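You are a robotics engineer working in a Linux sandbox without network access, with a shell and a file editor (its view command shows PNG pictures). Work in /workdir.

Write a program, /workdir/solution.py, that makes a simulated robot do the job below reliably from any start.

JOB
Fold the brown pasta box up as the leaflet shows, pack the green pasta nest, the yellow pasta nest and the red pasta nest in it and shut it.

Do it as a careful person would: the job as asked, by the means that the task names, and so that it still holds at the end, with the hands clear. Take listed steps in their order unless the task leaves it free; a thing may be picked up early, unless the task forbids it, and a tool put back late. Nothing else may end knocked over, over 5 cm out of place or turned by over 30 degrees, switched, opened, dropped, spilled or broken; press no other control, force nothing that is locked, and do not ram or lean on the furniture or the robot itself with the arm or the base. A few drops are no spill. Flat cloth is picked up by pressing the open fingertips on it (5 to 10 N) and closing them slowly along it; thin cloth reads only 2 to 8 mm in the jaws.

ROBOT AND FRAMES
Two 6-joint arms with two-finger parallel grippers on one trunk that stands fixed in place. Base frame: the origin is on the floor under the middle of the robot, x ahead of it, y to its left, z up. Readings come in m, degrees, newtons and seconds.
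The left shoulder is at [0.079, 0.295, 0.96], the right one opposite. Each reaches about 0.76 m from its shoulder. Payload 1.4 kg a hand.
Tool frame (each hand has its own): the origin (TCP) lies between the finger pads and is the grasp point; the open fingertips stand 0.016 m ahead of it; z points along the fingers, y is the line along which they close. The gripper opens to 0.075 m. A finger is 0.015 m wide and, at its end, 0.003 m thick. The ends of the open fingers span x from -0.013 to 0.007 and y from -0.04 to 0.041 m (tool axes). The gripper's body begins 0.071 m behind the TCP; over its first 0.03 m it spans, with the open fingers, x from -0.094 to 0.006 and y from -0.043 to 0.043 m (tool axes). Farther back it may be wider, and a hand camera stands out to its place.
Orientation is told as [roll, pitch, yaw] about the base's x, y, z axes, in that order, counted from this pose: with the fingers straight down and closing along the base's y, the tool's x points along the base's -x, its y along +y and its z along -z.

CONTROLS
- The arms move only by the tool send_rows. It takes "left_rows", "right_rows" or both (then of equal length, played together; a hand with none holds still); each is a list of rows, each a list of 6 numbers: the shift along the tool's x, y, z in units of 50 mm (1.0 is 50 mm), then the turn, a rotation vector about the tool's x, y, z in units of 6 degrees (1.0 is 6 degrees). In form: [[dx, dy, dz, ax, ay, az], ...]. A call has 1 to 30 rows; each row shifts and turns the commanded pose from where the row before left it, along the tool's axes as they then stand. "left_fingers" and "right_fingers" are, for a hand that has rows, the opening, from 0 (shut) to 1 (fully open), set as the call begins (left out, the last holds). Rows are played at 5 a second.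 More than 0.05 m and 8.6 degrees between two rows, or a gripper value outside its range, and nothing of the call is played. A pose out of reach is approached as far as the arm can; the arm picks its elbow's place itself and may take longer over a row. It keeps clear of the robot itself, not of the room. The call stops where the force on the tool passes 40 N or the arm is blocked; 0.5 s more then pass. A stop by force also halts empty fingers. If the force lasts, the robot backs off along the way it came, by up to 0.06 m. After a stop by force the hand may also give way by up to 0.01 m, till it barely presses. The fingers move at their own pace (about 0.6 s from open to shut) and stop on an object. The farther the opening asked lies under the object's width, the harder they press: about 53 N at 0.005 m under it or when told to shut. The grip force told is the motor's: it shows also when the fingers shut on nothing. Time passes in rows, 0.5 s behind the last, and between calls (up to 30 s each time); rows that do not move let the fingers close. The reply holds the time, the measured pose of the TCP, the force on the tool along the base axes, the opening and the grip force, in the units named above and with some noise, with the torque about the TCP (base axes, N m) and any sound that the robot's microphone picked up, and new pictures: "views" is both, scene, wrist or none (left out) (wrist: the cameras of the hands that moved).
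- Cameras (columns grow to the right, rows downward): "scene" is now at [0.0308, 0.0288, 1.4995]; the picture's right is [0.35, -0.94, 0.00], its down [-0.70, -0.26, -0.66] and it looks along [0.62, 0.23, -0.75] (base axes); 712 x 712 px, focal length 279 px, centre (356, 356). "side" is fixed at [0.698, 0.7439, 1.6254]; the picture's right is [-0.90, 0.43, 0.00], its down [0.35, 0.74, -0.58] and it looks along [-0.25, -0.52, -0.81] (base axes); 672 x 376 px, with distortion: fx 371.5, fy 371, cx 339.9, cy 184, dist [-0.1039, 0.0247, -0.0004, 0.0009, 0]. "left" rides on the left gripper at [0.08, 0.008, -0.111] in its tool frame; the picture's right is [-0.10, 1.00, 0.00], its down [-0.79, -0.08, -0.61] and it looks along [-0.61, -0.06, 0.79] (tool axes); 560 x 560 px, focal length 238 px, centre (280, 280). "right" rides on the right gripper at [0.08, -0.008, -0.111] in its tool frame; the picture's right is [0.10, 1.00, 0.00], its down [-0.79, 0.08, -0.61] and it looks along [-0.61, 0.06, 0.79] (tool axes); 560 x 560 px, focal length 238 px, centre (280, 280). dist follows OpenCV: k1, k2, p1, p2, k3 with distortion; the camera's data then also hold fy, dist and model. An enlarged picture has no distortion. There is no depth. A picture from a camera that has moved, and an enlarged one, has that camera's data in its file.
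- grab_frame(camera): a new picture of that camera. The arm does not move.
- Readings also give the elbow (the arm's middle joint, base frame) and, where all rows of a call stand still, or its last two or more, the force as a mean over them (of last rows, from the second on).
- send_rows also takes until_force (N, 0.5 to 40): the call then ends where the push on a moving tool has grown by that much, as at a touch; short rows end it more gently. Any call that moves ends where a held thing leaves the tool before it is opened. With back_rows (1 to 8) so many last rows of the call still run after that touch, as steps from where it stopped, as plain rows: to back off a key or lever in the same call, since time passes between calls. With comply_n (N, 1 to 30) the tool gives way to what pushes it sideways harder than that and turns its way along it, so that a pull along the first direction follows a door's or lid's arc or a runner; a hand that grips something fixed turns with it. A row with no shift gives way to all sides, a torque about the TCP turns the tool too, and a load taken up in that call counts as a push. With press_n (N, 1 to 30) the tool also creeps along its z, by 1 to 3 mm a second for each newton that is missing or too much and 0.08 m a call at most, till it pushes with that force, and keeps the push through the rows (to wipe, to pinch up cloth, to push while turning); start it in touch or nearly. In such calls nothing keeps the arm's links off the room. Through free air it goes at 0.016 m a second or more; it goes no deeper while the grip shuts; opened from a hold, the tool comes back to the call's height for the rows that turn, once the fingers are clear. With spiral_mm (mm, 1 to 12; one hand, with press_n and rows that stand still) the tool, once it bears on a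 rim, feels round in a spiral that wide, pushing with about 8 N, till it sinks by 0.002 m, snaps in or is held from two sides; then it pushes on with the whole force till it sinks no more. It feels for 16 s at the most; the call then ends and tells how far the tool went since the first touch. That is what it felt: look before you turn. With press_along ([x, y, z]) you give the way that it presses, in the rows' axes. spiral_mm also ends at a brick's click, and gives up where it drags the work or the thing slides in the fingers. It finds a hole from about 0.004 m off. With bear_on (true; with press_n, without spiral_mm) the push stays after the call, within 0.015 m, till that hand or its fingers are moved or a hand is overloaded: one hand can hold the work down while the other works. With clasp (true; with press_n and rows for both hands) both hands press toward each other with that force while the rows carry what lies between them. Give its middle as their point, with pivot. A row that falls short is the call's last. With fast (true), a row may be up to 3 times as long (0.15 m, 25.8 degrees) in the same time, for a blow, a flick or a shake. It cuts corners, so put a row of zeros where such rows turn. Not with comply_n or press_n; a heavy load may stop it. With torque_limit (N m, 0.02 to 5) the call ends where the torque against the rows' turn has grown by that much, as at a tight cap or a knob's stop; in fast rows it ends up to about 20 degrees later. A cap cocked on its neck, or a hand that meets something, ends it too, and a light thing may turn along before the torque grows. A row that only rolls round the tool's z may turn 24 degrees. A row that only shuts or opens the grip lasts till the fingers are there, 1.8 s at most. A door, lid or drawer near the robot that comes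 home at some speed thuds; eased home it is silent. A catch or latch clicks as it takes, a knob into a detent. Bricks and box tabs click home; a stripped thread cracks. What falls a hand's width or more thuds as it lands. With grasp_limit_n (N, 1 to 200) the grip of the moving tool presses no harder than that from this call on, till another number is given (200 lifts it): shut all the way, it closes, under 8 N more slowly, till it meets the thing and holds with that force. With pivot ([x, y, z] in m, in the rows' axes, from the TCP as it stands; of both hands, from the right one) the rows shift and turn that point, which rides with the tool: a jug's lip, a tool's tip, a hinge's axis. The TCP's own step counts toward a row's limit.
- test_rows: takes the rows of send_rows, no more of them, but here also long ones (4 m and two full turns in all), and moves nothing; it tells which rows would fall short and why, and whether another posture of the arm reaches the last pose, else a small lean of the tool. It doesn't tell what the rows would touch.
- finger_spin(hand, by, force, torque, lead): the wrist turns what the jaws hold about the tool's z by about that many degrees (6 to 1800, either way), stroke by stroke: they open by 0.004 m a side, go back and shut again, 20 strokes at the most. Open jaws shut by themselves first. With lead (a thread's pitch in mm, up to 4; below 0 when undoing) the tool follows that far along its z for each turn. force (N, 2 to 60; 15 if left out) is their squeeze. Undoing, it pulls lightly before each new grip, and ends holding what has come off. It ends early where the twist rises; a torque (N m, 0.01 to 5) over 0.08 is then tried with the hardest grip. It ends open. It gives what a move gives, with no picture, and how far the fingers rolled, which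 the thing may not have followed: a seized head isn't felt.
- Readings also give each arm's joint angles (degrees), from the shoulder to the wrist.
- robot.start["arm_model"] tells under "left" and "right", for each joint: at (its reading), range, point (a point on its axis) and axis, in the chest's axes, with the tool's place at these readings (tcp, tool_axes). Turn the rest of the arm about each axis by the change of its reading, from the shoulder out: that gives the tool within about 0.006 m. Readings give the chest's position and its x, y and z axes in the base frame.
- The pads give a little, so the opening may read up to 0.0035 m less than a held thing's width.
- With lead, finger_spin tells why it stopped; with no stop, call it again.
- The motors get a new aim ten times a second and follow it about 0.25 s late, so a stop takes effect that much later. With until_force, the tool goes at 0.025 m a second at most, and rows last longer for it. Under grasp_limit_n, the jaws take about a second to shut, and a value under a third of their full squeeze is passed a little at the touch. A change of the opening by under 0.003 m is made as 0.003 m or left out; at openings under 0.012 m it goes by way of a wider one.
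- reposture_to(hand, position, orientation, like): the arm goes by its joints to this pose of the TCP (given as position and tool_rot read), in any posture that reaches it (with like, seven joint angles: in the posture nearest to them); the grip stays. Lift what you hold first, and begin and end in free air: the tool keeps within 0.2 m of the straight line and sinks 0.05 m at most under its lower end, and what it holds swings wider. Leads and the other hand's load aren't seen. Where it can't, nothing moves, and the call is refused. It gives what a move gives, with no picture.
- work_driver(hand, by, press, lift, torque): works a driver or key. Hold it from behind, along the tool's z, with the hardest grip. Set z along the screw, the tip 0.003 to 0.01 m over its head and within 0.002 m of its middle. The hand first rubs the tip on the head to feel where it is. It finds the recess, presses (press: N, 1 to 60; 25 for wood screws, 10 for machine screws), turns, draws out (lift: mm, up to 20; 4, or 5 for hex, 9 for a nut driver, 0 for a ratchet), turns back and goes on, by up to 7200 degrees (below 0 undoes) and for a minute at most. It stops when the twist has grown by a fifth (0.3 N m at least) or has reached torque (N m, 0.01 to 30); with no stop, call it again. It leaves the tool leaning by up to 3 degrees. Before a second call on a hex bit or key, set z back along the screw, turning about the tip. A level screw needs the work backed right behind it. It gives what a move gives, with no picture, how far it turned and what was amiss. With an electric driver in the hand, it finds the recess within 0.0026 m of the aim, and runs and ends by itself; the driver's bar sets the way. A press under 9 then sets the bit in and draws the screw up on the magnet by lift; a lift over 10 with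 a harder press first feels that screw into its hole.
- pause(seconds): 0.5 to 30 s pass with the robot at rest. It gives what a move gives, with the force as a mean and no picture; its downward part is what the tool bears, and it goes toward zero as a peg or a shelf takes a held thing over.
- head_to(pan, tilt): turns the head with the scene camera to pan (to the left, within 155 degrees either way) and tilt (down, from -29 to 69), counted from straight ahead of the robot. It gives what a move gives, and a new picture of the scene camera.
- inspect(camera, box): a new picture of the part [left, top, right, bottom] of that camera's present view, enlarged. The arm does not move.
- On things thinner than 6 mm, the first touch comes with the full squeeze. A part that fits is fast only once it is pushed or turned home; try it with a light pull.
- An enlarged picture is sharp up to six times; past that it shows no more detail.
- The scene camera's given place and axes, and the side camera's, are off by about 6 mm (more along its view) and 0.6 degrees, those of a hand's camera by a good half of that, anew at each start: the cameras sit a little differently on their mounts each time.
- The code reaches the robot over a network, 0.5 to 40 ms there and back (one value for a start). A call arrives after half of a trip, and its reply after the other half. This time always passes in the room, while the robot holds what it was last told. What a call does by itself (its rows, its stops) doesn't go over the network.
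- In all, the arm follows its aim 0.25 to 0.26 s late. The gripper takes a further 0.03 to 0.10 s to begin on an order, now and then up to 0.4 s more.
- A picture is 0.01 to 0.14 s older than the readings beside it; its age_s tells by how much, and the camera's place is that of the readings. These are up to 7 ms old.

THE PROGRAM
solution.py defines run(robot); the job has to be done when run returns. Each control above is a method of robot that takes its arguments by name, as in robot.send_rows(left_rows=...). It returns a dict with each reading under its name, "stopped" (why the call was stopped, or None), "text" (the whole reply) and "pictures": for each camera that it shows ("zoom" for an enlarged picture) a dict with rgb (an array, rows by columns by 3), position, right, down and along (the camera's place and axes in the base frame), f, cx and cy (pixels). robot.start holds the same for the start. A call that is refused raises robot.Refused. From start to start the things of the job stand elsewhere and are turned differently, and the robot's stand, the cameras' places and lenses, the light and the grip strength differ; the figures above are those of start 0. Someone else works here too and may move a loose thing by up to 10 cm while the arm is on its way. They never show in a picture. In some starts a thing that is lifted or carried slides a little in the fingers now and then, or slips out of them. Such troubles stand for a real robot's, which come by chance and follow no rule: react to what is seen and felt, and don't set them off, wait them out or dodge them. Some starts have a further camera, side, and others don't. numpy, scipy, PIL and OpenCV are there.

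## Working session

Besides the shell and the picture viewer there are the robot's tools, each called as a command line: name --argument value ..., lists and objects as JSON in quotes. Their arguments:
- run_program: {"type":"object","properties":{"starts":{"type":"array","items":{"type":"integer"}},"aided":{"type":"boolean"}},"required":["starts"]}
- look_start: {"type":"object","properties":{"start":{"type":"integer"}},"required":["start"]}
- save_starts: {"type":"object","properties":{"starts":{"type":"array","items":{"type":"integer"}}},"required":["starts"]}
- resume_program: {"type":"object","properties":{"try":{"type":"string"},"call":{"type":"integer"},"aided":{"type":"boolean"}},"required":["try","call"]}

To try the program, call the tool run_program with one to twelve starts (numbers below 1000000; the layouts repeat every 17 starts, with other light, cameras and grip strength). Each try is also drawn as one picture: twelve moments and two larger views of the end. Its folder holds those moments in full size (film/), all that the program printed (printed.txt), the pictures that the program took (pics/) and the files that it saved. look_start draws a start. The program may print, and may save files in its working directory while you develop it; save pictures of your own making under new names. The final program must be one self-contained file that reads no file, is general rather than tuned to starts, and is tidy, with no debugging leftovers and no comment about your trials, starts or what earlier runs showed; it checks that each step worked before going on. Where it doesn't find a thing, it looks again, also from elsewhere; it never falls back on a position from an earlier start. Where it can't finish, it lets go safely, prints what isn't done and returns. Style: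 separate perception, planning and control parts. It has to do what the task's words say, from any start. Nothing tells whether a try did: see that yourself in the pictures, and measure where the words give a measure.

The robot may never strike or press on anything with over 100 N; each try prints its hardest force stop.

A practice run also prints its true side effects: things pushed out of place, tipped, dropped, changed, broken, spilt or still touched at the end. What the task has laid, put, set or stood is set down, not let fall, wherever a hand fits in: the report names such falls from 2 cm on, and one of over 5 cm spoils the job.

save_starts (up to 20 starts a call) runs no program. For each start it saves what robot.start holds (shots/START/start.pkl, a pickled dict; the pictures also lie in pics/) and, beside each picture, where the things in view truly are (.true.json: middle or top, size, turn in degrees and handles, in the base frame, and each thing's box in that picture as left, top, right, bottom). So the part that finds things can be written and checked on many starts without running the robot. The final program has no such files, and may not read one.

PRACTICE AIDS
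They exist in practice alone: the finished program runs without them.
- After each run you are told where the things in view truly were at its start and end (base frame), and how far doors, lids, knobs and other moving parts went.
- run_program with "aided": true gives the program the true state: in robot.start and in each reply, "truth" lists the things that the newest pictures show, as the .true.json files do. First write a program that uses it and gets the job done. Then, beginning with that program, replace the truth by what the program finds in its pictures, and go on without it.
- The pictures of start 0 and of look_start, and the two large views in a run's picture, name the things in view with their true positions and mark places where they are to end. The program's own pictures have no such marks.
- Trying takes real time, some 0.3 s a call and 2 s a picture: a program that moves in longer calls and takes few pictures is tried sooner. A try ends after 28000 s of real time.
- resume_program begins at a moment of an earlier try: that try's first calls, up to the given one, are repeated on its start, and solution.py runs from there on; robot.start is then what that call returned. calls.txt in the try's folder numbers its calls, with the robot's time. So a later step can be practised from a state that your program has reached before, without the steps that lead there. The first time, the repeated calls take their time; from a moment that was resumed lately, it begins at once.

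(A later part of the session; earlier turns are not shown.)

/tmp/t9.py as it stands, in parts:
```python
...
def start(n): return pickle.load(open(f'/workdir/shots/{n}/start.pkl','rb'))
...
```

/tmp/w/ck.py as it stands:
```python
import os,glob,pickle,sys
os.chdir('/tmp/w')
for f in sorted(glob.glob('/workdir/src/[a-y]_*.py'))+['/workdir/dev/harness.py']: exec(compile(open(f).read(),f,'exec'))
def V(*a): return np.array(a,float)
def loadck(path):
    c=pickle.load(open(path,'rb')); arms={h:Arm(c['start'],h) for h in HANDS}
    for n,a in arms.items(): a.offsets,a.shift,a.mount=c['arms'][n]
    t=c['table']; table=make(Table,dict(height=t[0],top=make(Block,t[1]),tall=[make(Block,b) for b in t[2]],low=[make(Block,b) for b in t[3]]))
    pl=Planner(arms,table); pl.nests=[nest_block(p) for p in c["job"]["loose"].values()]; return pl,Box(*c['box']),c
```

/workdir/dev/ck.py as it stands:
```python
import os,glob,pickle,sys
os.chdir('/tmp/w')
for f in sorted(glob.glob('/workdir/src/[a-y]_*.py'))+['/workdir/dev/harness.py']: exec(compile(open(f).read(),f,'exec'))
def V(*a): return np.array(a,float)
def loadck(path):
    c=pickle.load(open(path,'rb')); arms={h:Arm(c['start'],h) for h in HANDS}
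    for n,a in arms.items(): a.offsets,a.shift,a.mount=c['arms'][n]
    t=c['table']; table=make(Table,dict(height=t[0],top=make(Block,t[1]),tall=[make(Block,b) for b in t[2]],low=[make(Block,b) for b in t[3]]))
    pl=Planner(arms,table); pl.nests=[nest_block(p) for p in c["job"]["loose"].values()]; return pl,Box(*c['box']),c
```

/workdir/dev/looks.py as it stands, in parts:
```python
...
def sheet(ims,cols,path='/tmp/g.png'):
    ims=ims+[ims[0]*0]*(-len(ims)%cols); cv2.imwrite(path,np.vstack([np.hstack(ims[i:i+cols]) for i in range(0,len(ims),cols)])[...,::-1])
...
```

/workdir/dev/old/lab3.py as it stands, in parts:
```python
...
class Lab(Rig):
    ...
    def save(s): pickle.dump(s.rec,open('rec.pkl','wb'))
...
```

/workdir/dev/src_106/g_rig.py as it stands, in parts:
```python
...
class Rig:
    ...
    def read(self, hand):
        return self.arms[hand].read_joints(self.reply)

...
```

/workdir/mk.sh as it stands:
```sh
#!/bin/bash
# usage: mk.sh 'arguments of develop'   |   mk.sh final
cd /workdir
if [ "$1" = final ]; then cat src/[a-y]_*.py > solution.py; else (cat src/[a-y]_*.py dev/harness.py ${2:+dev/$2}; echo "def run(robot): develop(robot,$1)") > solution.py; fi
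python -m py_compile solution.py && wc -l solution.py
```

View /tmp/ends.png

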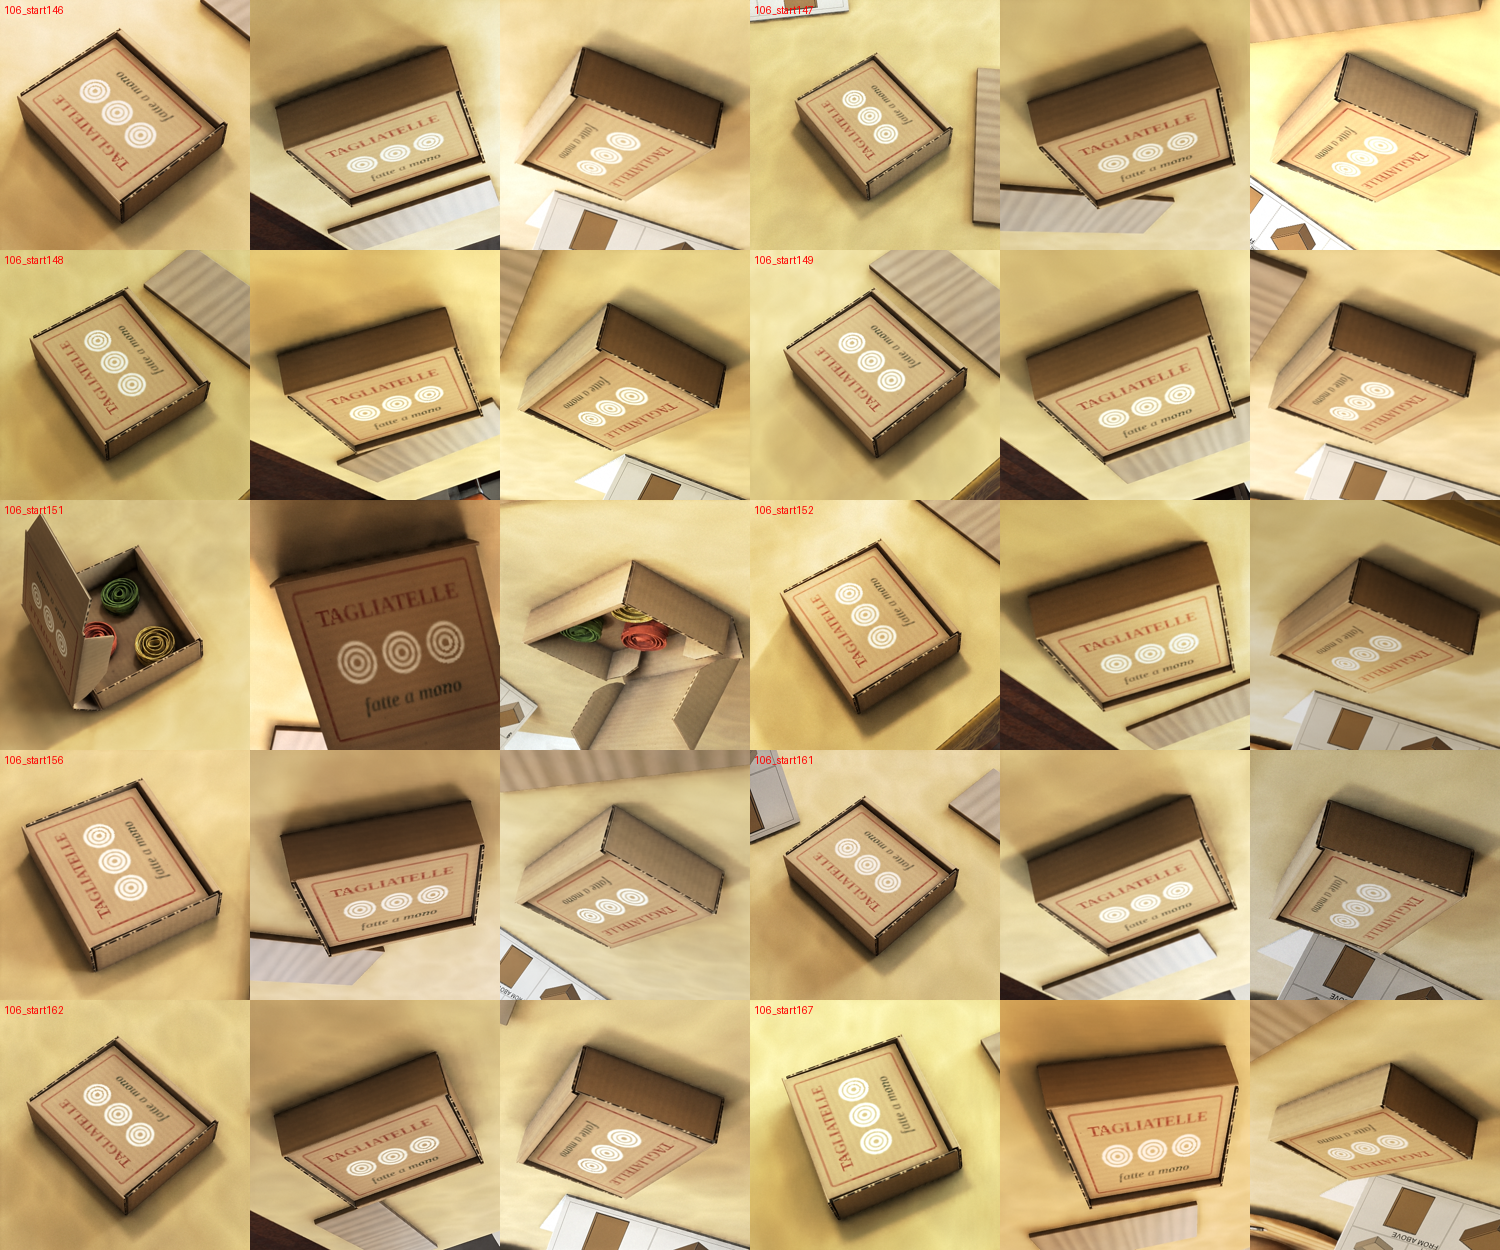

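```bash
cd /workdir && python - <<'E'
from PIL import Image,ImageDraw
ns=[388,389,390,415,416,417,432,433,434,506,507,508,520,521,522,533,534,535,544,545,546,559,560,561,616,617,618,650,651,652]
S=300; im=Image.new('RGB',(6*S,5*S)); d=ImageDraw.Draw(im)
for i,n in enumerate(ns):
    im.paste(Image.open(f'runs/106_start151/pics/{n}_zoom.png').convert('RGB').resize((S,S)),(i%6*S,i//6*S)); d.text((i%6*S+3,i//6*S+3),str(n),fill='red')
im.save('/tmp/sheet.png')
E
ls -d runs/*_start15 runs/*_start32 runs/*_start66 runs/*_start117; cat dev/looks.py | head -30
```

```text
runs/054_start15
runs/067_start32
runs/068_start32
runs/069_start32
runs/070_start15
runs/071_start15
runs/079_start66
runs/082_start117
"""offline tracker data: cases(glob) -> list of dict(run,call,views(),expected,worked,truth)"""
exec(open('/workdir/dev/ck.py').read())
def mkview(p,r):
    v=View.__new__(View); v.rgb=cv2.imread(p)[...,::-1].copy(); v.frame,v.f,v.centre=r[2:5]; v.open=np.unpackbits(r[5])[:v.rgb[...,0].size].reshape(v.rgb.shape[:2]); return v
def cases(*patterns,kind='box'):
    out=[]
    for d in sorted(x for p in patterns for x in glob.glob('/workdir/runs/'+p)):
        if not os.path.exists(d+'/looks.pkl'): continue
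        calls=[int(l.split()[0]) for l in open(d+'/calls.txt') if l.split()[-1]=='inspect']; pics=sorted(glob.glob(d+'/pics/*zoom.png'),key=lambda p:int(os.path.basename(p).split('_')[0])); m=dict(zip(calls[::-1],pics[::-1]))
        for r in pickle.load(open(d+'/looks.pkl','rb')):
            if r[0]==kind and r[1] in m:
                rs=[r]+(list(r[10]) if len(r)>10 else [])
                out.append(dict(run=os.path.basename(d),call=r[1]+2*(len(r)>10),views=lambda rs=rs,m=m:[mkview(m[x[1]],x) for x in rs],expected=Box(*r[6]),worked=r[7],truth=Box(*r[8])))
    return out
SK={}
def track(c,vs,expected=None,worked=None):
    box=expected or c['expected']; fit=locate(vs[0],box,24,8); fit=fit.at(level(fit.frame,box.frame[2,3]))
    for k,v in enumerate(vs[1:]): raw=v.frame; v.frame=raw@SK.get((c['run'],k),np.eye(4)); v.frame=aligned(v,fit); SK[c['run'],k]=inverse(raw)@v.frame
    if worked is None: worked=[tuple(FRONT) if w==tuple(FRONT[::2]) else w for w in c['worked']]
    return refine(vs[:1],follow(vs,fit,c['worked'] if worked is None else worked),ON_TABLE,(2,1.3))[0]
def draw(view,box,size=None):
    im=view.rgb.copy(); im[view.open==0]//=2; _,m,h=OUTLINE.seen(view,box); s=view.support(m-h,m+h,1)
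    for p,c in zip(view.project(m),s): cv2.circle(im,p.round().astype(int).tolist(),1,(0,0,255) if c>0 else (255,0,0),-1)
    return im if size is None else cv2.resize(im,(size,size),interpolation=cv2.INTER_AREA)
def sheet(ims,cols,path='/tmp/g.png'):
    ims=ims+[ims[0]*0]*(-len(ims)%cols); cv2.imwrite(path,np.vstack([np.hstack(ims[i:i+cols]) for i in range(0,len(ims),cols)])[...,::-1])
def errs(found,tb,lim=4): return {n:found.angles[n]-tb.angles[n] for n in SHORT if abs(found.angles[n]-tb.angles[n])>lim}
if __name__=='__main__' and len(sys.argv)>1:
    cs=cases(*sys.argv[1:]); bad=0
    for c in cs:
```

View /tmp/sheet.png

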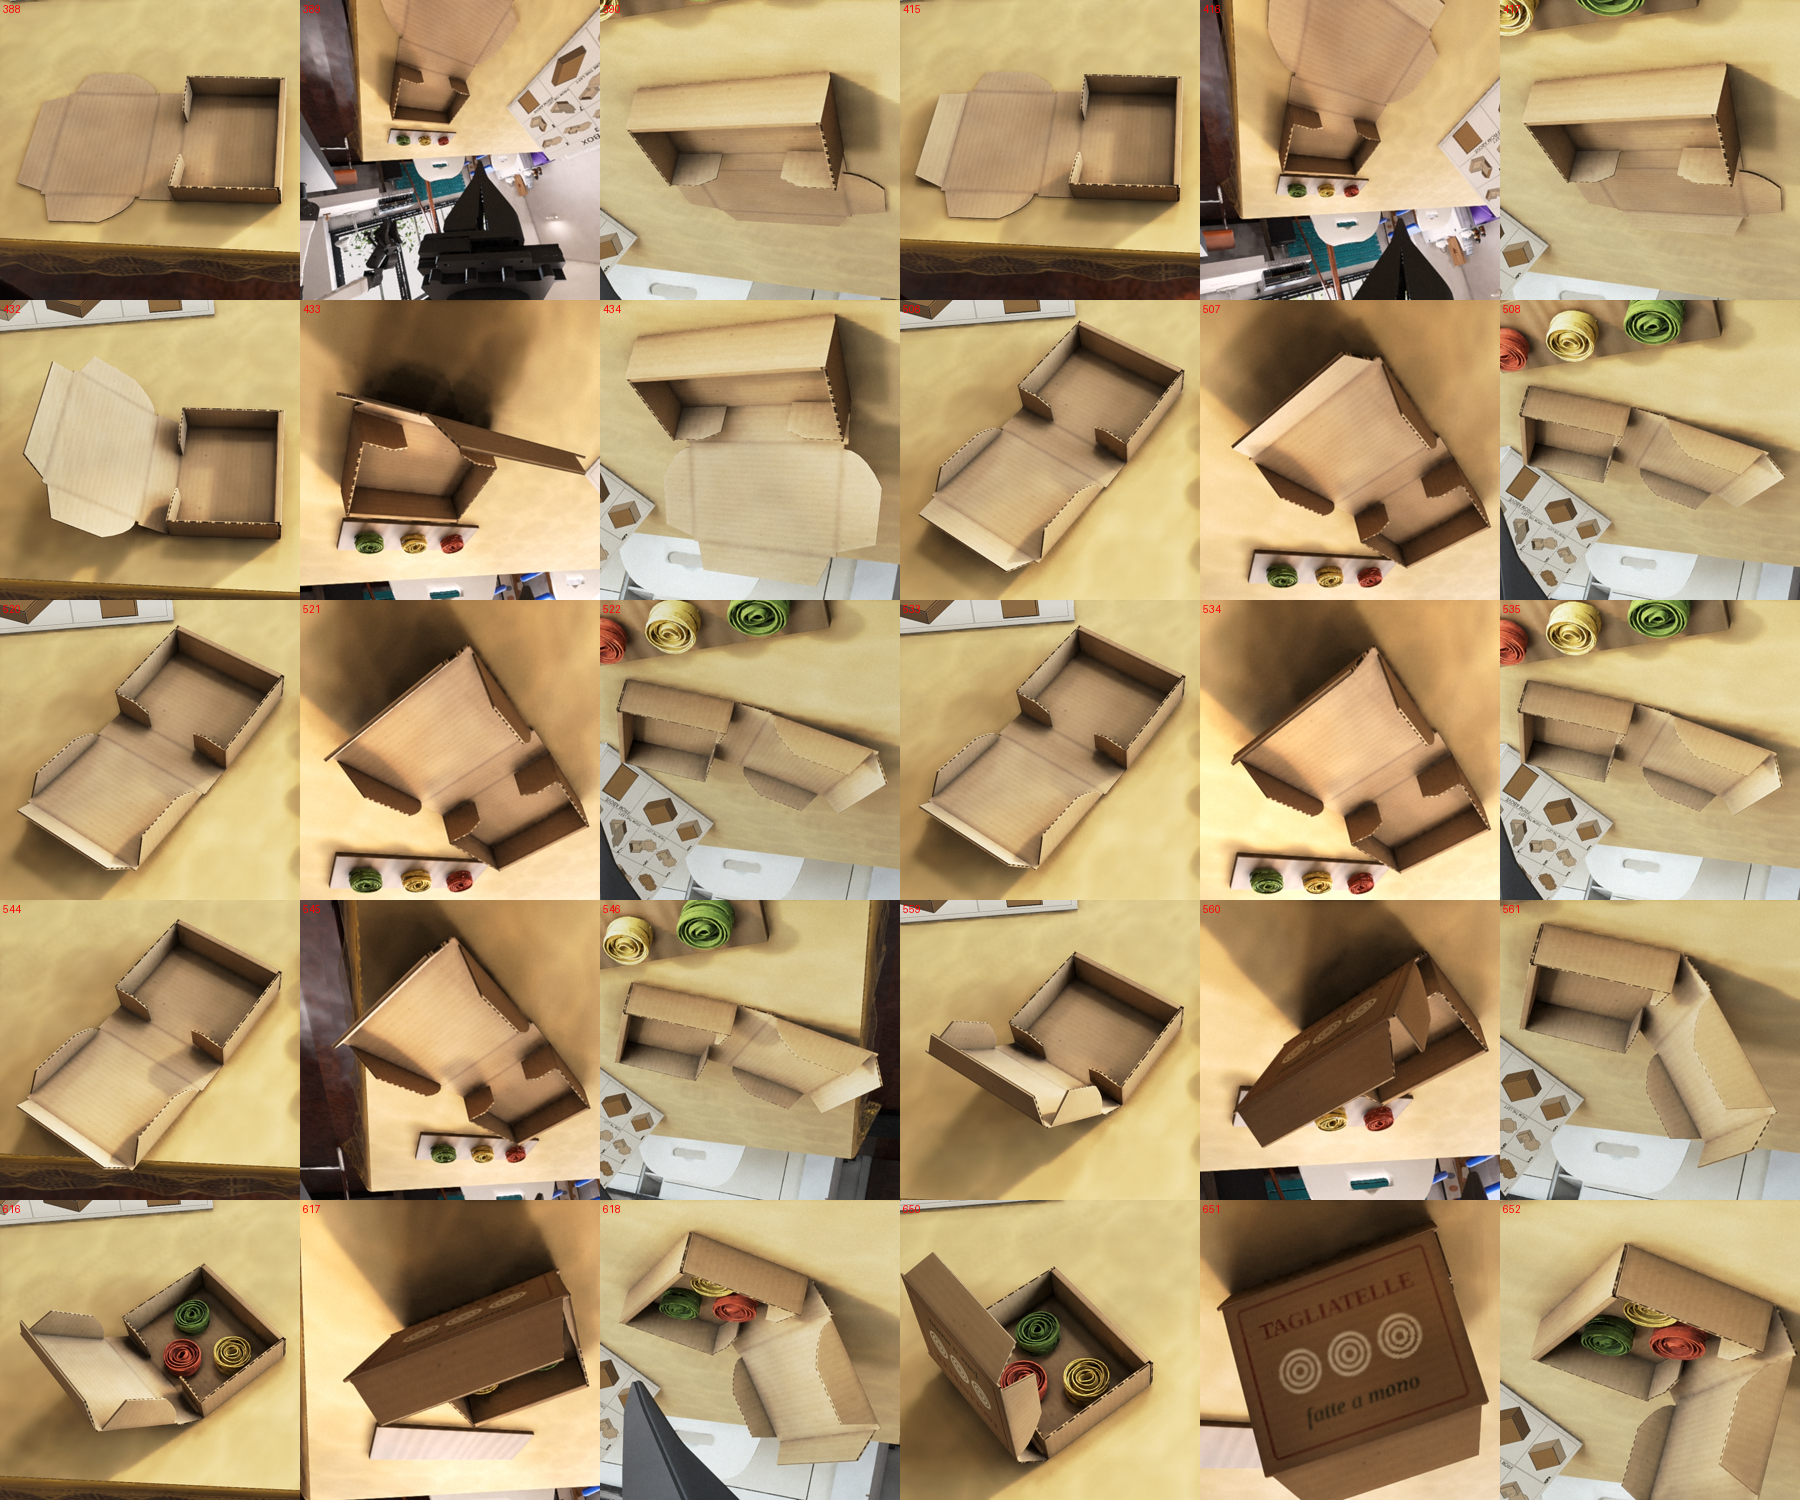

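```bash
cd /workdir && python - <<'E'
from PIL import Image,ImageDraw
import glob,os
fs=[]
for r in ['106_start151','106_start147','106_start156','106_start152','106_start167','104_start140']:
    g=sorted(f for f in glob.glob(f'runs/{r}/pics/*.png') if f.endswith(('right.png','left.png')))
    g=g[-7:][:3] if r.endswith('151') else g[-1:]
    fs+=g
print(fs)
S=450; im=Image.new('RGB',(4*S,2*S)); d=ImageDraw.Draw(im)
for i,f in enumerate(fs):
    im.paste(Image.open(f).convert('RGB').resize((S,S)),(i%4*S,i//4*S)); d.text((i%4*S+3,i//4*S+3),f[5:],fill='red')
im.save('/tmp/sheet.png')
E
sed -n 563,597p runs/106_start151/calls.txt | awk '{printf "%s %s %s; ",$1,$2,substr($4,1,4)}'; echo; sed -n '/== 16/,$p' runs/079_start66/log.txt | cut -c1-200
```

```text
['runs/106_start151/pics/634_right.png', 'runs/106_start151/pics/667_right.png', 'runs/106_start151/pics/701_right.png', 'runs/106_start147/pics/614_right.png', 'runs/106_start156/pics/609_right.png', 'runs/106_start152/pics/715_right.png', 'runs/106_start167/pics/638_right.png', 'runs/104_start140/pics/582_right.png']
563 1259.9 insp; 564 1260.8 insp; 565 1261.4 insp; 566 1266.4 send; 567 1266.4 insp; 568 1268.1 send; 569 1272.3 send; 570 1273.3 send; 571 1275.0 send; 572 1276.3 send; 573 1277.7 send; 574 1278.8 send; 575 1279.8 send; 576 1280.7 send; 577 1281.6 send; 578 1288.5 send; 579 1289.2 send; 580 1289.2 grab; 581 1290.4 send; 582 1291.7 send; 583 1292.7 send; 584 1293.8 send; 585 1295.0 send; 586 1295.9 send; 587 1296.9 send; 588 1297.9 send; 589 1298.6 send; 590 1299.8 send; 591 1300.9 send; 592 1302.2 send; 593 1304.2 send; 594 1305.7 send; 595 1309.8 send; 596 1309.8 insp; 597 1310.8 insp; 
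== 16 shutting the lid t=1153 mem=454
  PLAN lug:r1.1 z(71,0,-71)x(-7,0,-7) 553,105 16
     lug
    check 0.29/0.37
     . 520 r -1,-74,8 F-4,-1,3 R10 g44 || 
     . 521 r -1,-77,7 F-4,-1,3 R6 g9 || T=81 I=100 @593,108,30
     . 522 r -1,-75,8 F-8,-1,7 R8 g9 || B=41 @559,106,16
     . 523 r -5,-73,6 F-5,-1,5 R4 g44 || T=80 I=98
     . 524 r -35,-75,26 F-6,-1,8 R8 g44 || 
  LOOK #528 t=1174 q=0.38 l2/0.38 r11/0.31 @559,105,16 err -0.7,-0.6,-0.1 [] cpu 2: L=89 R=88 lf=89 rf=89 lb=96 rb=88 F=89 T=82 I=97 B=41 D=7 P=51 lw=95 rw=96 stale R lf rf F T I
  PLAN shut:l0.0 z(0,-77,-64)x(-10,-0,0) hold:r0.4 z(41,48,-77)x(-6,8,1) hold:r0.6 z(59,7,-81)x(-8,-1,-6)
     shut
    check 0.33/0.38
     . 531 r -2,-82,33 F0,1,-1 R2 || 
     . 533 l -2,192,92 F-0,0,1 R6 g75 | r -2,-81,33 F1,1,-1 R6 || 
     . 534 l -2,142,122 F-1,0,-0 R8 g75 | r -1,-80,33 F0,1,-1 R8 || B=57 D=8
     . 535 l -5,108,127 F-0,-1,-1 R9 g75 | r -0,-79,34 F0,1,-0 R6 || B=70 D=10 P=50 @560,105,15
     . 536 l -5,77,123 F-1,-0,-0 R8 g75 | r 2,-80,33 F0,2,-1 R9 || rb=89 B=83 D=12
     . 537 l -3,53,116 F0,-2,-1 R9 g75 | r 2,-79,33 F0,2,-0 R2 || rb=90 B=90 D=18
     . 538 l -4,39,107 F0,-2,-2 R8 g75 | r 1,-79,33 F1,2,-0 R13 || B=91 D=32
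     . 539 l -5,27,98 F-1,0,-3 R7 g75 | r 2,-79,33 F1,3,-0 R9 || D=44
     . 540 l -4,20,86 F-0,0,-4 R9 g75 | r 2,-80,33 F1,2,-0 R11 || B=90 D=55
    lid plan -84,115 seen -86,115 true -84,117 q=0.31
     . 543 l -4,20,86 F-0,0,-2 R6 g75 || D=56
     . 544 r 1,-87,101 F-2,-1,1 R6 | l -4,20,86 F-0,0,-2 R5 g75 || 
     . 545 r 0,-82,91 F-1,2,1 R13 | l -4,20,85 F-0,-0,-2 R6 g75 || D=57 P=64
     . 546 r 0,-73,80 F-1,2,3 R12 | l -4,19,84 F1,-1,-2 R9 g75 || D=58 P=82
     . 547 r -0,-64,75 F-3,3,4 R11 | l -4,20,85 F0,-2,-3 R6 g75 || P=94
     . 548 r -1,-58,72 F-3,3,3 R11 | l -3,20,84 F1,-4,-5 R9 g75 || P=103
     . 549 r -1,-56,65 F-3,3,4 R11 | l -4,18,81 F0,-3,-6 R9 g75 || D=60 P=107
     . 550 r -0,-59,58 F-2,3,3 R7 | l -4,16,78 F0,-3,-7 R8 g75 || D=63 P=104
     . 551 r -1,-60,58 F-2,3,3 R5 | l -4,16,78 F0,-3,-7 R8 g75 || 
     . 552 r -2,-63,55 F-1,5,3 R4 | l -3,14,76 F1,-4,-14 R15 g75 || D=66 P=103 @559,104,15
     . 553 r -3,-53,63 F1,2,0 R9 | l -2,13,48 F0,1,-9 R9 g75 || lb=90 T=81 B=88 D=95 P=85 @558,109,15
     . 554 r -2,-86,61 F-2,-1,3 R8 || 
     . 555 l -2,13,48 F1,1,-9 R9 g75 || 
     . 556 l -2,12,48 F0,1,-19 R17 g75 || 
     . 557 l -3,40,106 F-1,3,3 R8 g75 || 
  LOOK #561 t=1228 q=0.43 l3/0.45 r12/0.37 @558,107,15 err -1.1,-1.9,-0.3 [lb=4] cpu 3: L=90 R=89 lf=88 rf=89 lb=90 rb=90 F=90 T=73 I=98 B=88 D=95 P=59 lw=95 rw=93 stale R lf rf F T I P rw
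DONE t=1228 cpu=158 mem=454
```

View /tmp/sheet.png

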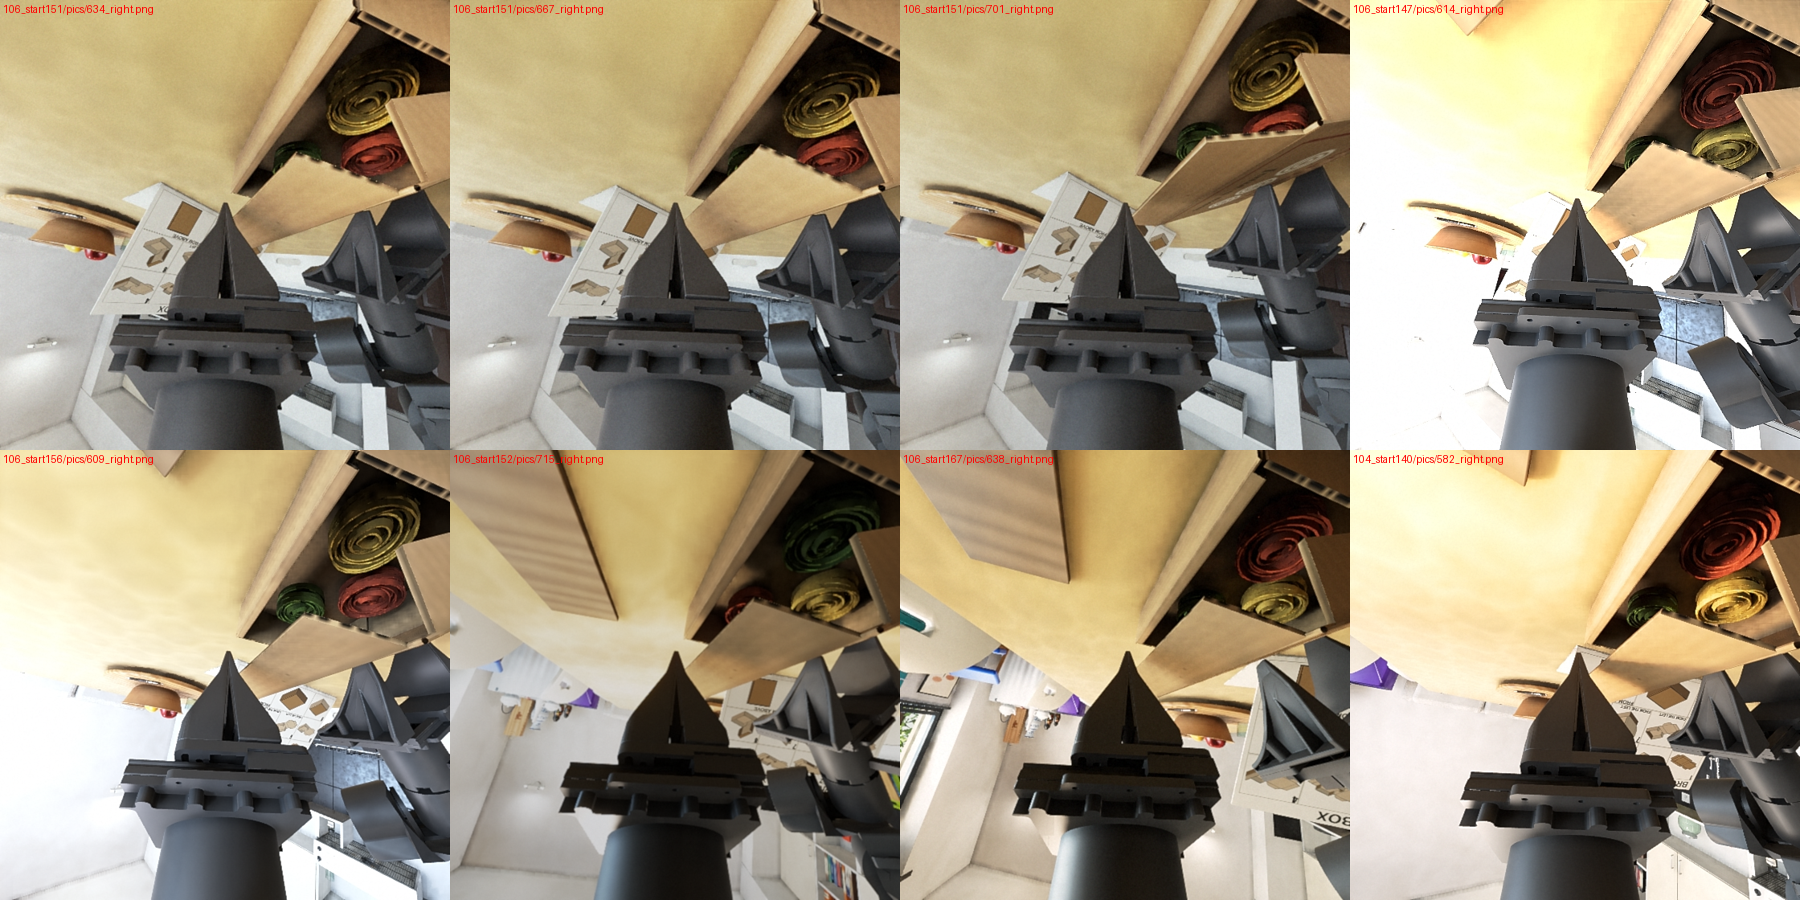

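```bash
cd /workdir && ./mk.sh 'truth=False'
```

```text
2683 solution.py
```

run_program --starts '[151]' --aided true

```text
start 151: the program ran to its end; ended at 1249 s after 565 calls; force stops 0; side effects: none; picture: runs/107_start151/film.png
truly, at the start (base frame, m): brown pasta box middle [0.476, 0.171, 0.751], turned 0.0 degrees; green pasta nest middle [0.41, -0.125, 0.771], turned -90.0 degrees; brown pasta box inside top [0.476, 0.173, 0.753], turned 0.0 degrees; yellow pasta nest middle [0.5, -0.125, 0.771], turned -40.0 degrees; red pasta nest middle [0.59, -0.125, 0.771], turned 10.0 degrees; brown pasta box left side middle [0.36, 0.171, 0.751], turned to 0.0 degrees (shut 90.0, open 0.0); pasta board middle [0.5, -0.125, 0.754], turned -90.0 degrees; brown pasta box left front ear middle [0.36, 0.069, 0.751], turned to -0.0 degrees (shut 90.0, open 0.0); brown pasta box left back ear middle [0.361, 0.271, 0.751], turned to 0.0 degrees (shut 90.0, open 0.0); brown pasta box inner wall middle [0.476, 0.016, 0.751], turned to 0.0 degrees (shut 90.0, open 0.0); brown pasta box wall top middle [0.476, 0.043, 0.751], turned to -0.0 degrees (shut 90.0, open 0.0); brown pasta box front wall middle [0.476, 0.07, 0.751], turned to -0.0 degrees (shut 90.0, open 0.0); brown pasta box back wall middle [0.476, 0.272, 0.751], turned to -0.0 degrees (shut 90.0, open 0.0); brown pasta box left lid wing middle [0.371, 0.371, 0.751], turned to 0.0 degrees (shut 90.0, open 0.0); brown pasta box lid middle [0.476, 0.367, 0.751], turned to 0.0 degrees (shut 90.0, open 0.0); brown pasta box right side middle [0.592, 0.171, 0.751], turned to 0.0 degrees (shut 90.0, open 0.0)
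truly, at the end (base frame, m): brown pasta box middle [0.518, 0.106, 0.751], turned 41.0 degrees; green pasta nest middle [0.56, 0.126, 0.765], turned -90.0 degrees; brown pasta box inside top [0.517, 0.107, 0.753], turned 41.0 degrees; yellow pasta nest middle [0.491, 0.132, 0.765], turned -40.0 degrees; red pasta nest middle [0.493, 0.06, 0.765], turned 11.0 degrees; brown pasta box back wall middle [0.467, 0.164, 0.776], turned to 88.7 degrees (shut 90.0, open 0.0); brown pasta box right back ear middle [0.518, 0.204, 0.776], turned to 89.5 degrees (shut 90.0, open 0.0); brown pasta box left back ear middle [0.421, 0.119, 0.776], turned to 89.7 degrees (shut 90.0, open 0.0); brown pasta box lid middle [0.514, 0.111, 0.796], turned to 93.9 degrees (shut 90.0, open 0.0); pasta board middle [0.5, -0.125, 0.754], turned -90.0 degrees; brown pasta box right lid wing middle [0.58, 0.166, 0.778], turned to 92.5 degrees (shut 90.0, open 0.0); brown pasta box right side middle [0.587, 0.167, 0.776], turned to 89.6 degrees (shut 90.0, open 0.0)
truly, parts that move: brown pasta box left side turns from 90 (shut) to 0 (open) degrees: 0 at the start, 0 to 128 on the way, 89 at the end; brown pasta box left front ear turns from 90 (shut) to 0 (open) degrees: -0 at the start, -0 to 135.9 on the way, 89.6 at the end; brown pasta box left back ear turns from 90 (shut) to 0 (open) degrees: 0 at the start, 0 to 161.3 on the way, 89.7 at the end; brown pasta box inner wall turns from 90 (shut) to 0 (open) degrees: 0 at the start, -0.5 to 106.7 on the way, 98.1 at the end; brown pasta box wall top turns from 90 (shut) to 0 (open) degrees: -0 at the start, -0 to 98.3 on the way, 82 at the end; brown pasta box front wall turns from 90 (shut) to 0 (open) degrees: -0 at the start, -0 to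 94.2 on the way, 89.5 at the end; brown pasta box back wall turns from 90 (shut) to 0 (open) degrees: -0 at the start, -0.2 to 90.6 on the way, 88.7 at the end; brown pasta box left lid wing turns from 90 (shut) to 0 (open) degrees: 0 at the start, 0 to 162 on the way, 93.7 at the end
```

```bash
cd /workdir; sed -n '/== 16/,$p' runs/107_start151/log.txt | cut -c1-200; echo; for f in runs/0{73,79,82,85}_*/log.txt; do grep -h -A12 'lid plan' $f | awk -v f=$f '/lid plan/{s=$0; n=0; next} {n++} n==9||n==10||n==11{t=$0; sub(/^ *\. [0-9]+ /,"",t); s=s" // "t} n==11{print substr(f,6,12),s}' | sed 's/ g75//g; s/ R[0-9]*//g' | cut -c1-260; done
```

```text
== 16 shutting the lid t=1193 mem=441
  PLAN shut:l0.0 z(0,-77,-64)x(-10,-0,0) hold:r1.0 z(59,33,-74)x(-6,8,-1) hold:r0.5 z(59,-0,-81)x(-8,-2,-6)
     shut
    check 0.33/0.41
     . 534 r 1,-79,31 F0,-1,0 R9 || 
     . 536 l -1,191,100 F-0,-13,-5 R3 g75 | r 1,-78,31 F0,-1,0 R7 || 
     . 537 l -2,147,121 F-1,-3,-3 R3 g75 | r 3,-77,36 F0,-0,0 R5 || B=55 D=8 @515,98,42
     . 538 l -0,109,128 F-1,-6,-4 R4 g75 | r 1,-77,33 F-1,-0,1 R8 || B=71 D=10 @515,99,42
     . 539 l -1,78,124 F-1,-3,-3 R5 g75 | r 1,-78,33 F-1,0,1 R9 || B=83 D=11 @514,99,42
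     . 540 l 0,55,117 F-1,-5,-4 R7 g75 | r 3,-77,37 F1,1,1 R9 || rb=90 B=90 D=18 @515,99,42
     . 541 l -1,41,107 F-0,-5,-4 R6 g75 | r 3,-78,35 F-0,1,1 R7 || rb=91 B=91 D=31
     . 542 l -0,30,98 F-0,-5,-5 R6 g75 | r 3,-77,35 F-1,1,1 R7 || D=44
     . 543 l -1,21,86 F0,-2,-5 R5 g75 | r 3,-77,36 F0,0,1 R8 || T=81 B=90 D=57
    lid plan -84,114 seen -85,111 true -85,112 q=0.34
     . 547 l -1,21,85 F1,-1,-3 R3 g75 || D=58
     . 548 r -0,-85,99 F0,0,1 R7 | l -1,21,85 F1,-1,-3 R3 g75 || rb=90
     . 549 r -1,-81,91 F-1,2,2 R11 | l -1,21,85 F1,-1,-2 R3 g75 || P=65
     . 550 r -1,-74,86 F-1,4,1 R5 | l -1,22,86 F1,-2,-3 R6 g75 || D=57 P=78
     . 551 r -1,-62,78 F-1,4,2 R11 | l -2,21,86 F1,-3,-3 R3 g75 || P=97
     . 552 r 0,-57,76 F1,5,2 R11 | l -1,21,86 F-0,-5,-6 R9 g75 || P=104
     . 553 r -0,-57,66 F1,4,1 R12 | l -1,19,81 F0,-4,-6 R9 g75 || D=60 P=107
     . 554 r 0,-56,56 F-1,3,4 R12 | l -2,17,77 F0,0,-4 R8 g75 || D=65 @515,98,42
     . 555 r -0,-58,56 F-1,3,4 R4 | l -1,17,78 F1,-1,-5 R6 g75 || P=105 @514,98,42
     . 556 r -0,-63,60 F1,4,1 R5 | l -1,17,63 F1,1,-6 R8 g75 || lb=89 rb=89 B=86 D=82 P=96 @513,99,41
     . 557 r 0,-55,62 F2,2,-0 R1 | l 1,17,50 F0,3,-7 R7 g75 || lb=90 rb=90 B=88 D=94 P=85 rw=92 @511,101,41
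     . 558 r 5,-85,69 F-1,-0,1 R8 || 
     . 559 l -0,13,50 F0,-0,-11 R11 g75 || lb=91 T=82 B=90 D=92 P=87
     . 560 l -0,13,50 F0,1,-19 R21 g75 || B=91
     . 561 l -1,42,106 F0,5,4 R6 g75 || lb=90 B=89 D=94 P=85
  LOOK #565 t=1248 q=0.45 l5/0.41 r8/0.37 @511,100,41 err -0.2,-0.3,0.3 [lb=3] cpu 2: L=91 R=90 lf=89 rf=89 lb=90 rb=90 F=89 T=76 I=97 B=89 D=94 P=49 lw=94 rw=92 stale L lf rf F T I P lw
DONE t=1248 cpu=212 mem=441

073_start1/l     lid plan -84,114 seen -86,115 true -83,117 q=0.37 // r -12,-67,51 F1,10,-0 | l -3,21,78 F0,-11,-9 || lb=90 rb=89 B=84 P=97 @465,74,32 // r -11,-67,51 F1,10,1 | l -3,16,67 F0,-8,-11 || lb=89 B=86 D=79 P=93 @463,77,32 // r -10,-67,50 F0,9,3 | l 
073_start26/     lid plan -84,114 seen -86,114 true -84,115 q=0.39 // r -8,-72,52 F2,11,-2 | l 1,20,77 F-1,-10,-10 || P=90 // r -6,-70,53 F3,12,-3 | l 2,17,70 F-1,-11,-16 || B=86 D=78 P=87 rw=91 @498,29,44 // r -5,-70,53 F3,12,-4 | l 2,17,67 F-2,-13,-25 || F=8
073_start26/     lid plan -83,112 seen -88,97 true -85,96 q=0.42 // r -11,-61,53 F1,5,-3 | l -0,20,78 F-1,-4,-4 || D=73 P=100 // r -11,-64,50 F1,5,-1 | l 0,18,70 F-1,-7,-10 || B=86 D=78 P=97 @483,48,44 // r -11,-66,49 F-0,6,1 | l 1,16,63 F-1,-5,-15 || D=84 P=9
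073_start31/     lid plan -84,115 seen -87,109 true -86,112 q=0.36 // r -9,-72,52 F-1,10,-1 | l -4,22,75 F4,-11,-12 || D=72 // r -9,-71,52 F-2,11,-1 | l -3,18,68 F-0,-5,-10 || lb=89 rb=89 D=80 P=92 lw=91 // r -9,-71,52 F-3,11,0 | l -4,17,66 F6,-16,-28 || F=89 
073_start31/     lid plan -80,105 seen -83,97 true -82,98 q=0.33 // r -9,-66,50 F1,6,-2 | l -3,17,75 F1,-8,-7 ||  // r -10,-68,51 F1,6,-2 | l -2,15,69 F1,-10,-13 || B=86 D=79 P=96 @454,143,19 // r -10,-68,50 F0,7,-1 | l -1,13,64 F1,-9,-19 || D=83 P=92
073_start33/     lid plan -84,115 seen -87,110 true -88,111 q=0.31 // r -13,-71,49 F1,9,2 | l 0,22,76 F-2,-10,-9 || B=86 D=72 P=96 @465,104,40 // r -11,-71,50 F-0,9,4 | l 0,18,66 F-1,-7,-11 || lb=89 rb=89 D=81 P=92 @462,106,39 // r -12,-70,50 F-1,9,5 | l 1,17,
073_start34/     lid plan -84,115 seen -89,106 true -87,107 q=0.38 // r -0,-65,53 F2,6,-2 | l -1,18,76 F-1,-5,-6 || D=74 P=95 @482,108,39 // r -1,-63,53 F1,6,-0 | l 0,17,65 F-0,-5,-10 || B=86 D=82 P=94 @481,109,38 // r -2,-50,56 F2,1,-1 | l 1,15,51 F-1,0,-7 ||
073_start38/     lid plan -84,114 seen -84,106 true -84,109 q=0.34 // r -2,-66,52 F-1,6,2 | l -2,17,74 F1,-3,-3 || lb=89 rb=89 B=85 D=74 @496,93,43 // r -2,-67,51 F-3,7,5 | l -1,16,74 F-0,-12,-14 || P=93 // r -2,-65,53 F-2,7,6 | l -2,13,61 F0,-5,-14 || B=87 D=
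073_start5/l     lid plan -84,114 seen -83,115 true -86,116 q=0.34 // r -15,-64,49 F2,8,0 | l -1,21,75 F-1,-6,-7 || rb=91 D=72 // r -10,-64,51 F0,8,2 | l 0,16,64 F-0,-3,-7 || lb=89 rb=89 B=86 D=81 P=92 @479,67,35 // r -9,-65,49 F-1,8,5 | l 1,16,62 F-1,-6,-17 |
073_start8/l     lid plan -83,112 seen -81,116 true -85,118 q=0.41 // r -12,-68,53 F-0,12,-4 | l -1,22,76 F1,-10,-9 || P=94 // r -14,-67,52 F0,11,-3 | l -1,19,68 F0,-7,-11 || F=89 B=86 D=80 P=92 @391,24,1 // r -15,-68,52 F1,11,-2 | l 1,18,65 F1,-11,-21 || D=83
079_start51/     lid plan -84,113 seen -87,101 true -86,102 q=0.36 // r -3,-63,56 F-0,2,2 | l 5,16,78 F-1,-5,-7 || P=97 // r 1,-63,59 F-0,2,1 | l 6,15,67 F-1,-4,-9 || lb=89 rb=89 B=86 D=82 P=92 @490,76,45 // r -0,-61,58 F-1,0,1 | l 8,16,54 F-1,-0,-10 || lb=90 
079_start53/     lid plan -84,112 seen -89,103 true -87,106 q=0.36 // r -4,-58,57 F0,3,1 | l -3,17,77 F0,2,-2 || D=67 // r -5,-61,54 F-0,3,1 | l -1,20,66 F-1,-1,-9 || B=86 D=80 P=100 @497,93,48 // r -8,-57,56 F-2,1,1 | l -1,18,50 F1,5,-4 || lb=90 rb=89 B=88 D=
079_start54/     lid plan -84,115 seen -84,126 true -82,129 q=0.35 // r -1,-60,57 F1,4,-1 | l -4,20,72 F-0,-3,-6 ||  // r 1,-65,54 F1,5,-1 | l -2,22,64 F-1,-4,-12 || lb=90 rb=89 B=86 D=82 P=109 // r 5,-56,58 F0,1,-0 | l -1,17,49 F-0,-1,-13 || rb=91 T=82 B=90 D
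079_start55/     lid plan -84,115 seen -83,115 true -82,119 q=0.30 // r -3,-59,56 F-1,3,6 | l 2,17,81 F-1,-10,-12 || B=91 P=102 // r -2,-61,54 F-1,4,7 | l 2,15,74 F-0,-8,-15 || rb=91 B=90 D=70 P=104 @483,102,43 // r 3,-54,63 F-1,-0,4 | l 4,17,52 F-1,-4,-12 || 
079_start58/     lid plan -84,113 seen -85,110 true -84,113 q=0.34 // r 0,-54,57 F-2,3,5 | l 2,18,81 F0,-6,-9 ||  // r 1,-57,55 F0,3,5 | l 2,17,73 F0,-4,-12 || B=89 D=72 P=110 // r 0,-58,59 F-0,0,4 | l 4,15,49 F0,0,-8 || lb=90 rb=90 B=88 D=95 P=85 rw=90 @467,1
079_start62/     lid plan -84,116 seen -85,121 true -83,123 q=0.30 // r -7,-54,56 F1,4,2 | l -3,21,81 F-0,-6,-10 || B=90 P=110 @523,52,37 // r -3,-56,58 F0,4,2 | l -2,20,67 F-0,-2,-10 || lb=89 rb=89 B=86 D=80 P=112 rw=90 // r 0,-55,61 F-1,1,1 | l -3,18,50 F-0,
079_start66/     lid plan -84,115 seen -86,115 true -84,117 q=0.31 // r -1,-60,58 F-2,3,3 | l -4,16,78 F0,-3,-7 ||  // r -2,-63,55 F-1,5,3 | l -3,14,76 F1,-4,-14 || D=66 P=103 @559,104,15 // r -3,-53,63 F1,2,0 | l -2,13,48 F0,1,-9 || lb=90 T=81 B=88 D=95 P=85 
079_start67/     lid plan -84,114 seen -88,113 true -85,116 q=0.31 // r 3,-57,57 F-0,4,2 | l -2,18,81 F1,-0,-6 || P=108 // r 0,-58,57 F0,3,2 | l -1,17,68 F1,0,-7 || lb=89 rb=89 B=86 D=80 @491,55,43 // r 3,-59,60 F0,1,0 | l -1,15,51 F1,4,-5 || lb=90 rb=90 B=88 
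082_start114     lid plan -84,112 seen -88,107 true -84,110 q=0.36 // r -3,-60,59 F2,5,-3 | l -1,16,78 F-0,-4,-6 || D=65 P=107 // r -5,-59,53 F1,4,-1 | l -1,15,69 F1,-3,-8 || B=87 D=77 P=110 @494,38,46 // r -7,-61,56 F1,3,-2 | l -0,14,51 F1,-0,-8 || lb=89 rb=9
082_start115     lid plan -84,113 seen -88,102 true -84,105 q=0.38 // r -0,-59,57 F-0,3,3 | l -0,15,80 F0,0,-3 || P=106 // r -1,-60,56 F-1,3,3 | l 1,16,69 F-0,-1,-8 || lb=93 rb=89 B=86 D=79 P=103 // r -2,-61,58 F-1,0,3 | l 1,14,50 F-0,3,-5 || lb=89 rb=90 B=88 
082_start117     lid plan -84,115 seen -87,121 true -83,117 q=0.23 // r -5,-58,57 F1,3,4 | l -4,18,76 F0,-5,-9 ||  // r -3,-61,56 F0,3,5 | l -3,18,64 F-0,-3,-11 || B=88 D=79 P=109 @548,112,30 // r 0,-52,64 F-0,0,2 | l -3,17,48 F-0,0,-10 || lb=90 rb=90 D=95 P=8
085_start116     lid plan -84,113 seen -89,105 true -83,109 q=0.35 // r -0,-60,57 F-2,2,4 | l -1,15,78 F1,0,-2 ||  // r -1,-65,57 F-2,2,3 | l -2,15,64 F-0,4,-1 || lb=89 rb=89 B=86 D=82 P=94 @455,157,33 // r -1,-60,59 F-1,0,2 | l -2,16,52 F-1,4,-4 || rb=90 B=87
```

```bash
cd /workdir && cat > solution.py <<'E'
def run(robot):
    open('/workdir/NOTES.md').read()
    seen = {}
    def note(r):
        for t in r.get('truth', []): seen[t['name']] = t
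    note(robot.start)
    for k in ('t', 'left_position', 'left_tool_rot', 'left_contact_force', 'right_position', 'right_tool_rot', 'right_contact_force'): print(k, robot.start.get(k))
    for cam in ('right', 'left', 'scene'): note(robot.grab_frame(camera=cam))
    print({n[16:]: (t.get('now'), t['centre']) for n, t in seen.items() if n.startswith('brown')}, seen.get('brown pasta box', {}).get('yaw'))
E
```

```text
(no output)
```

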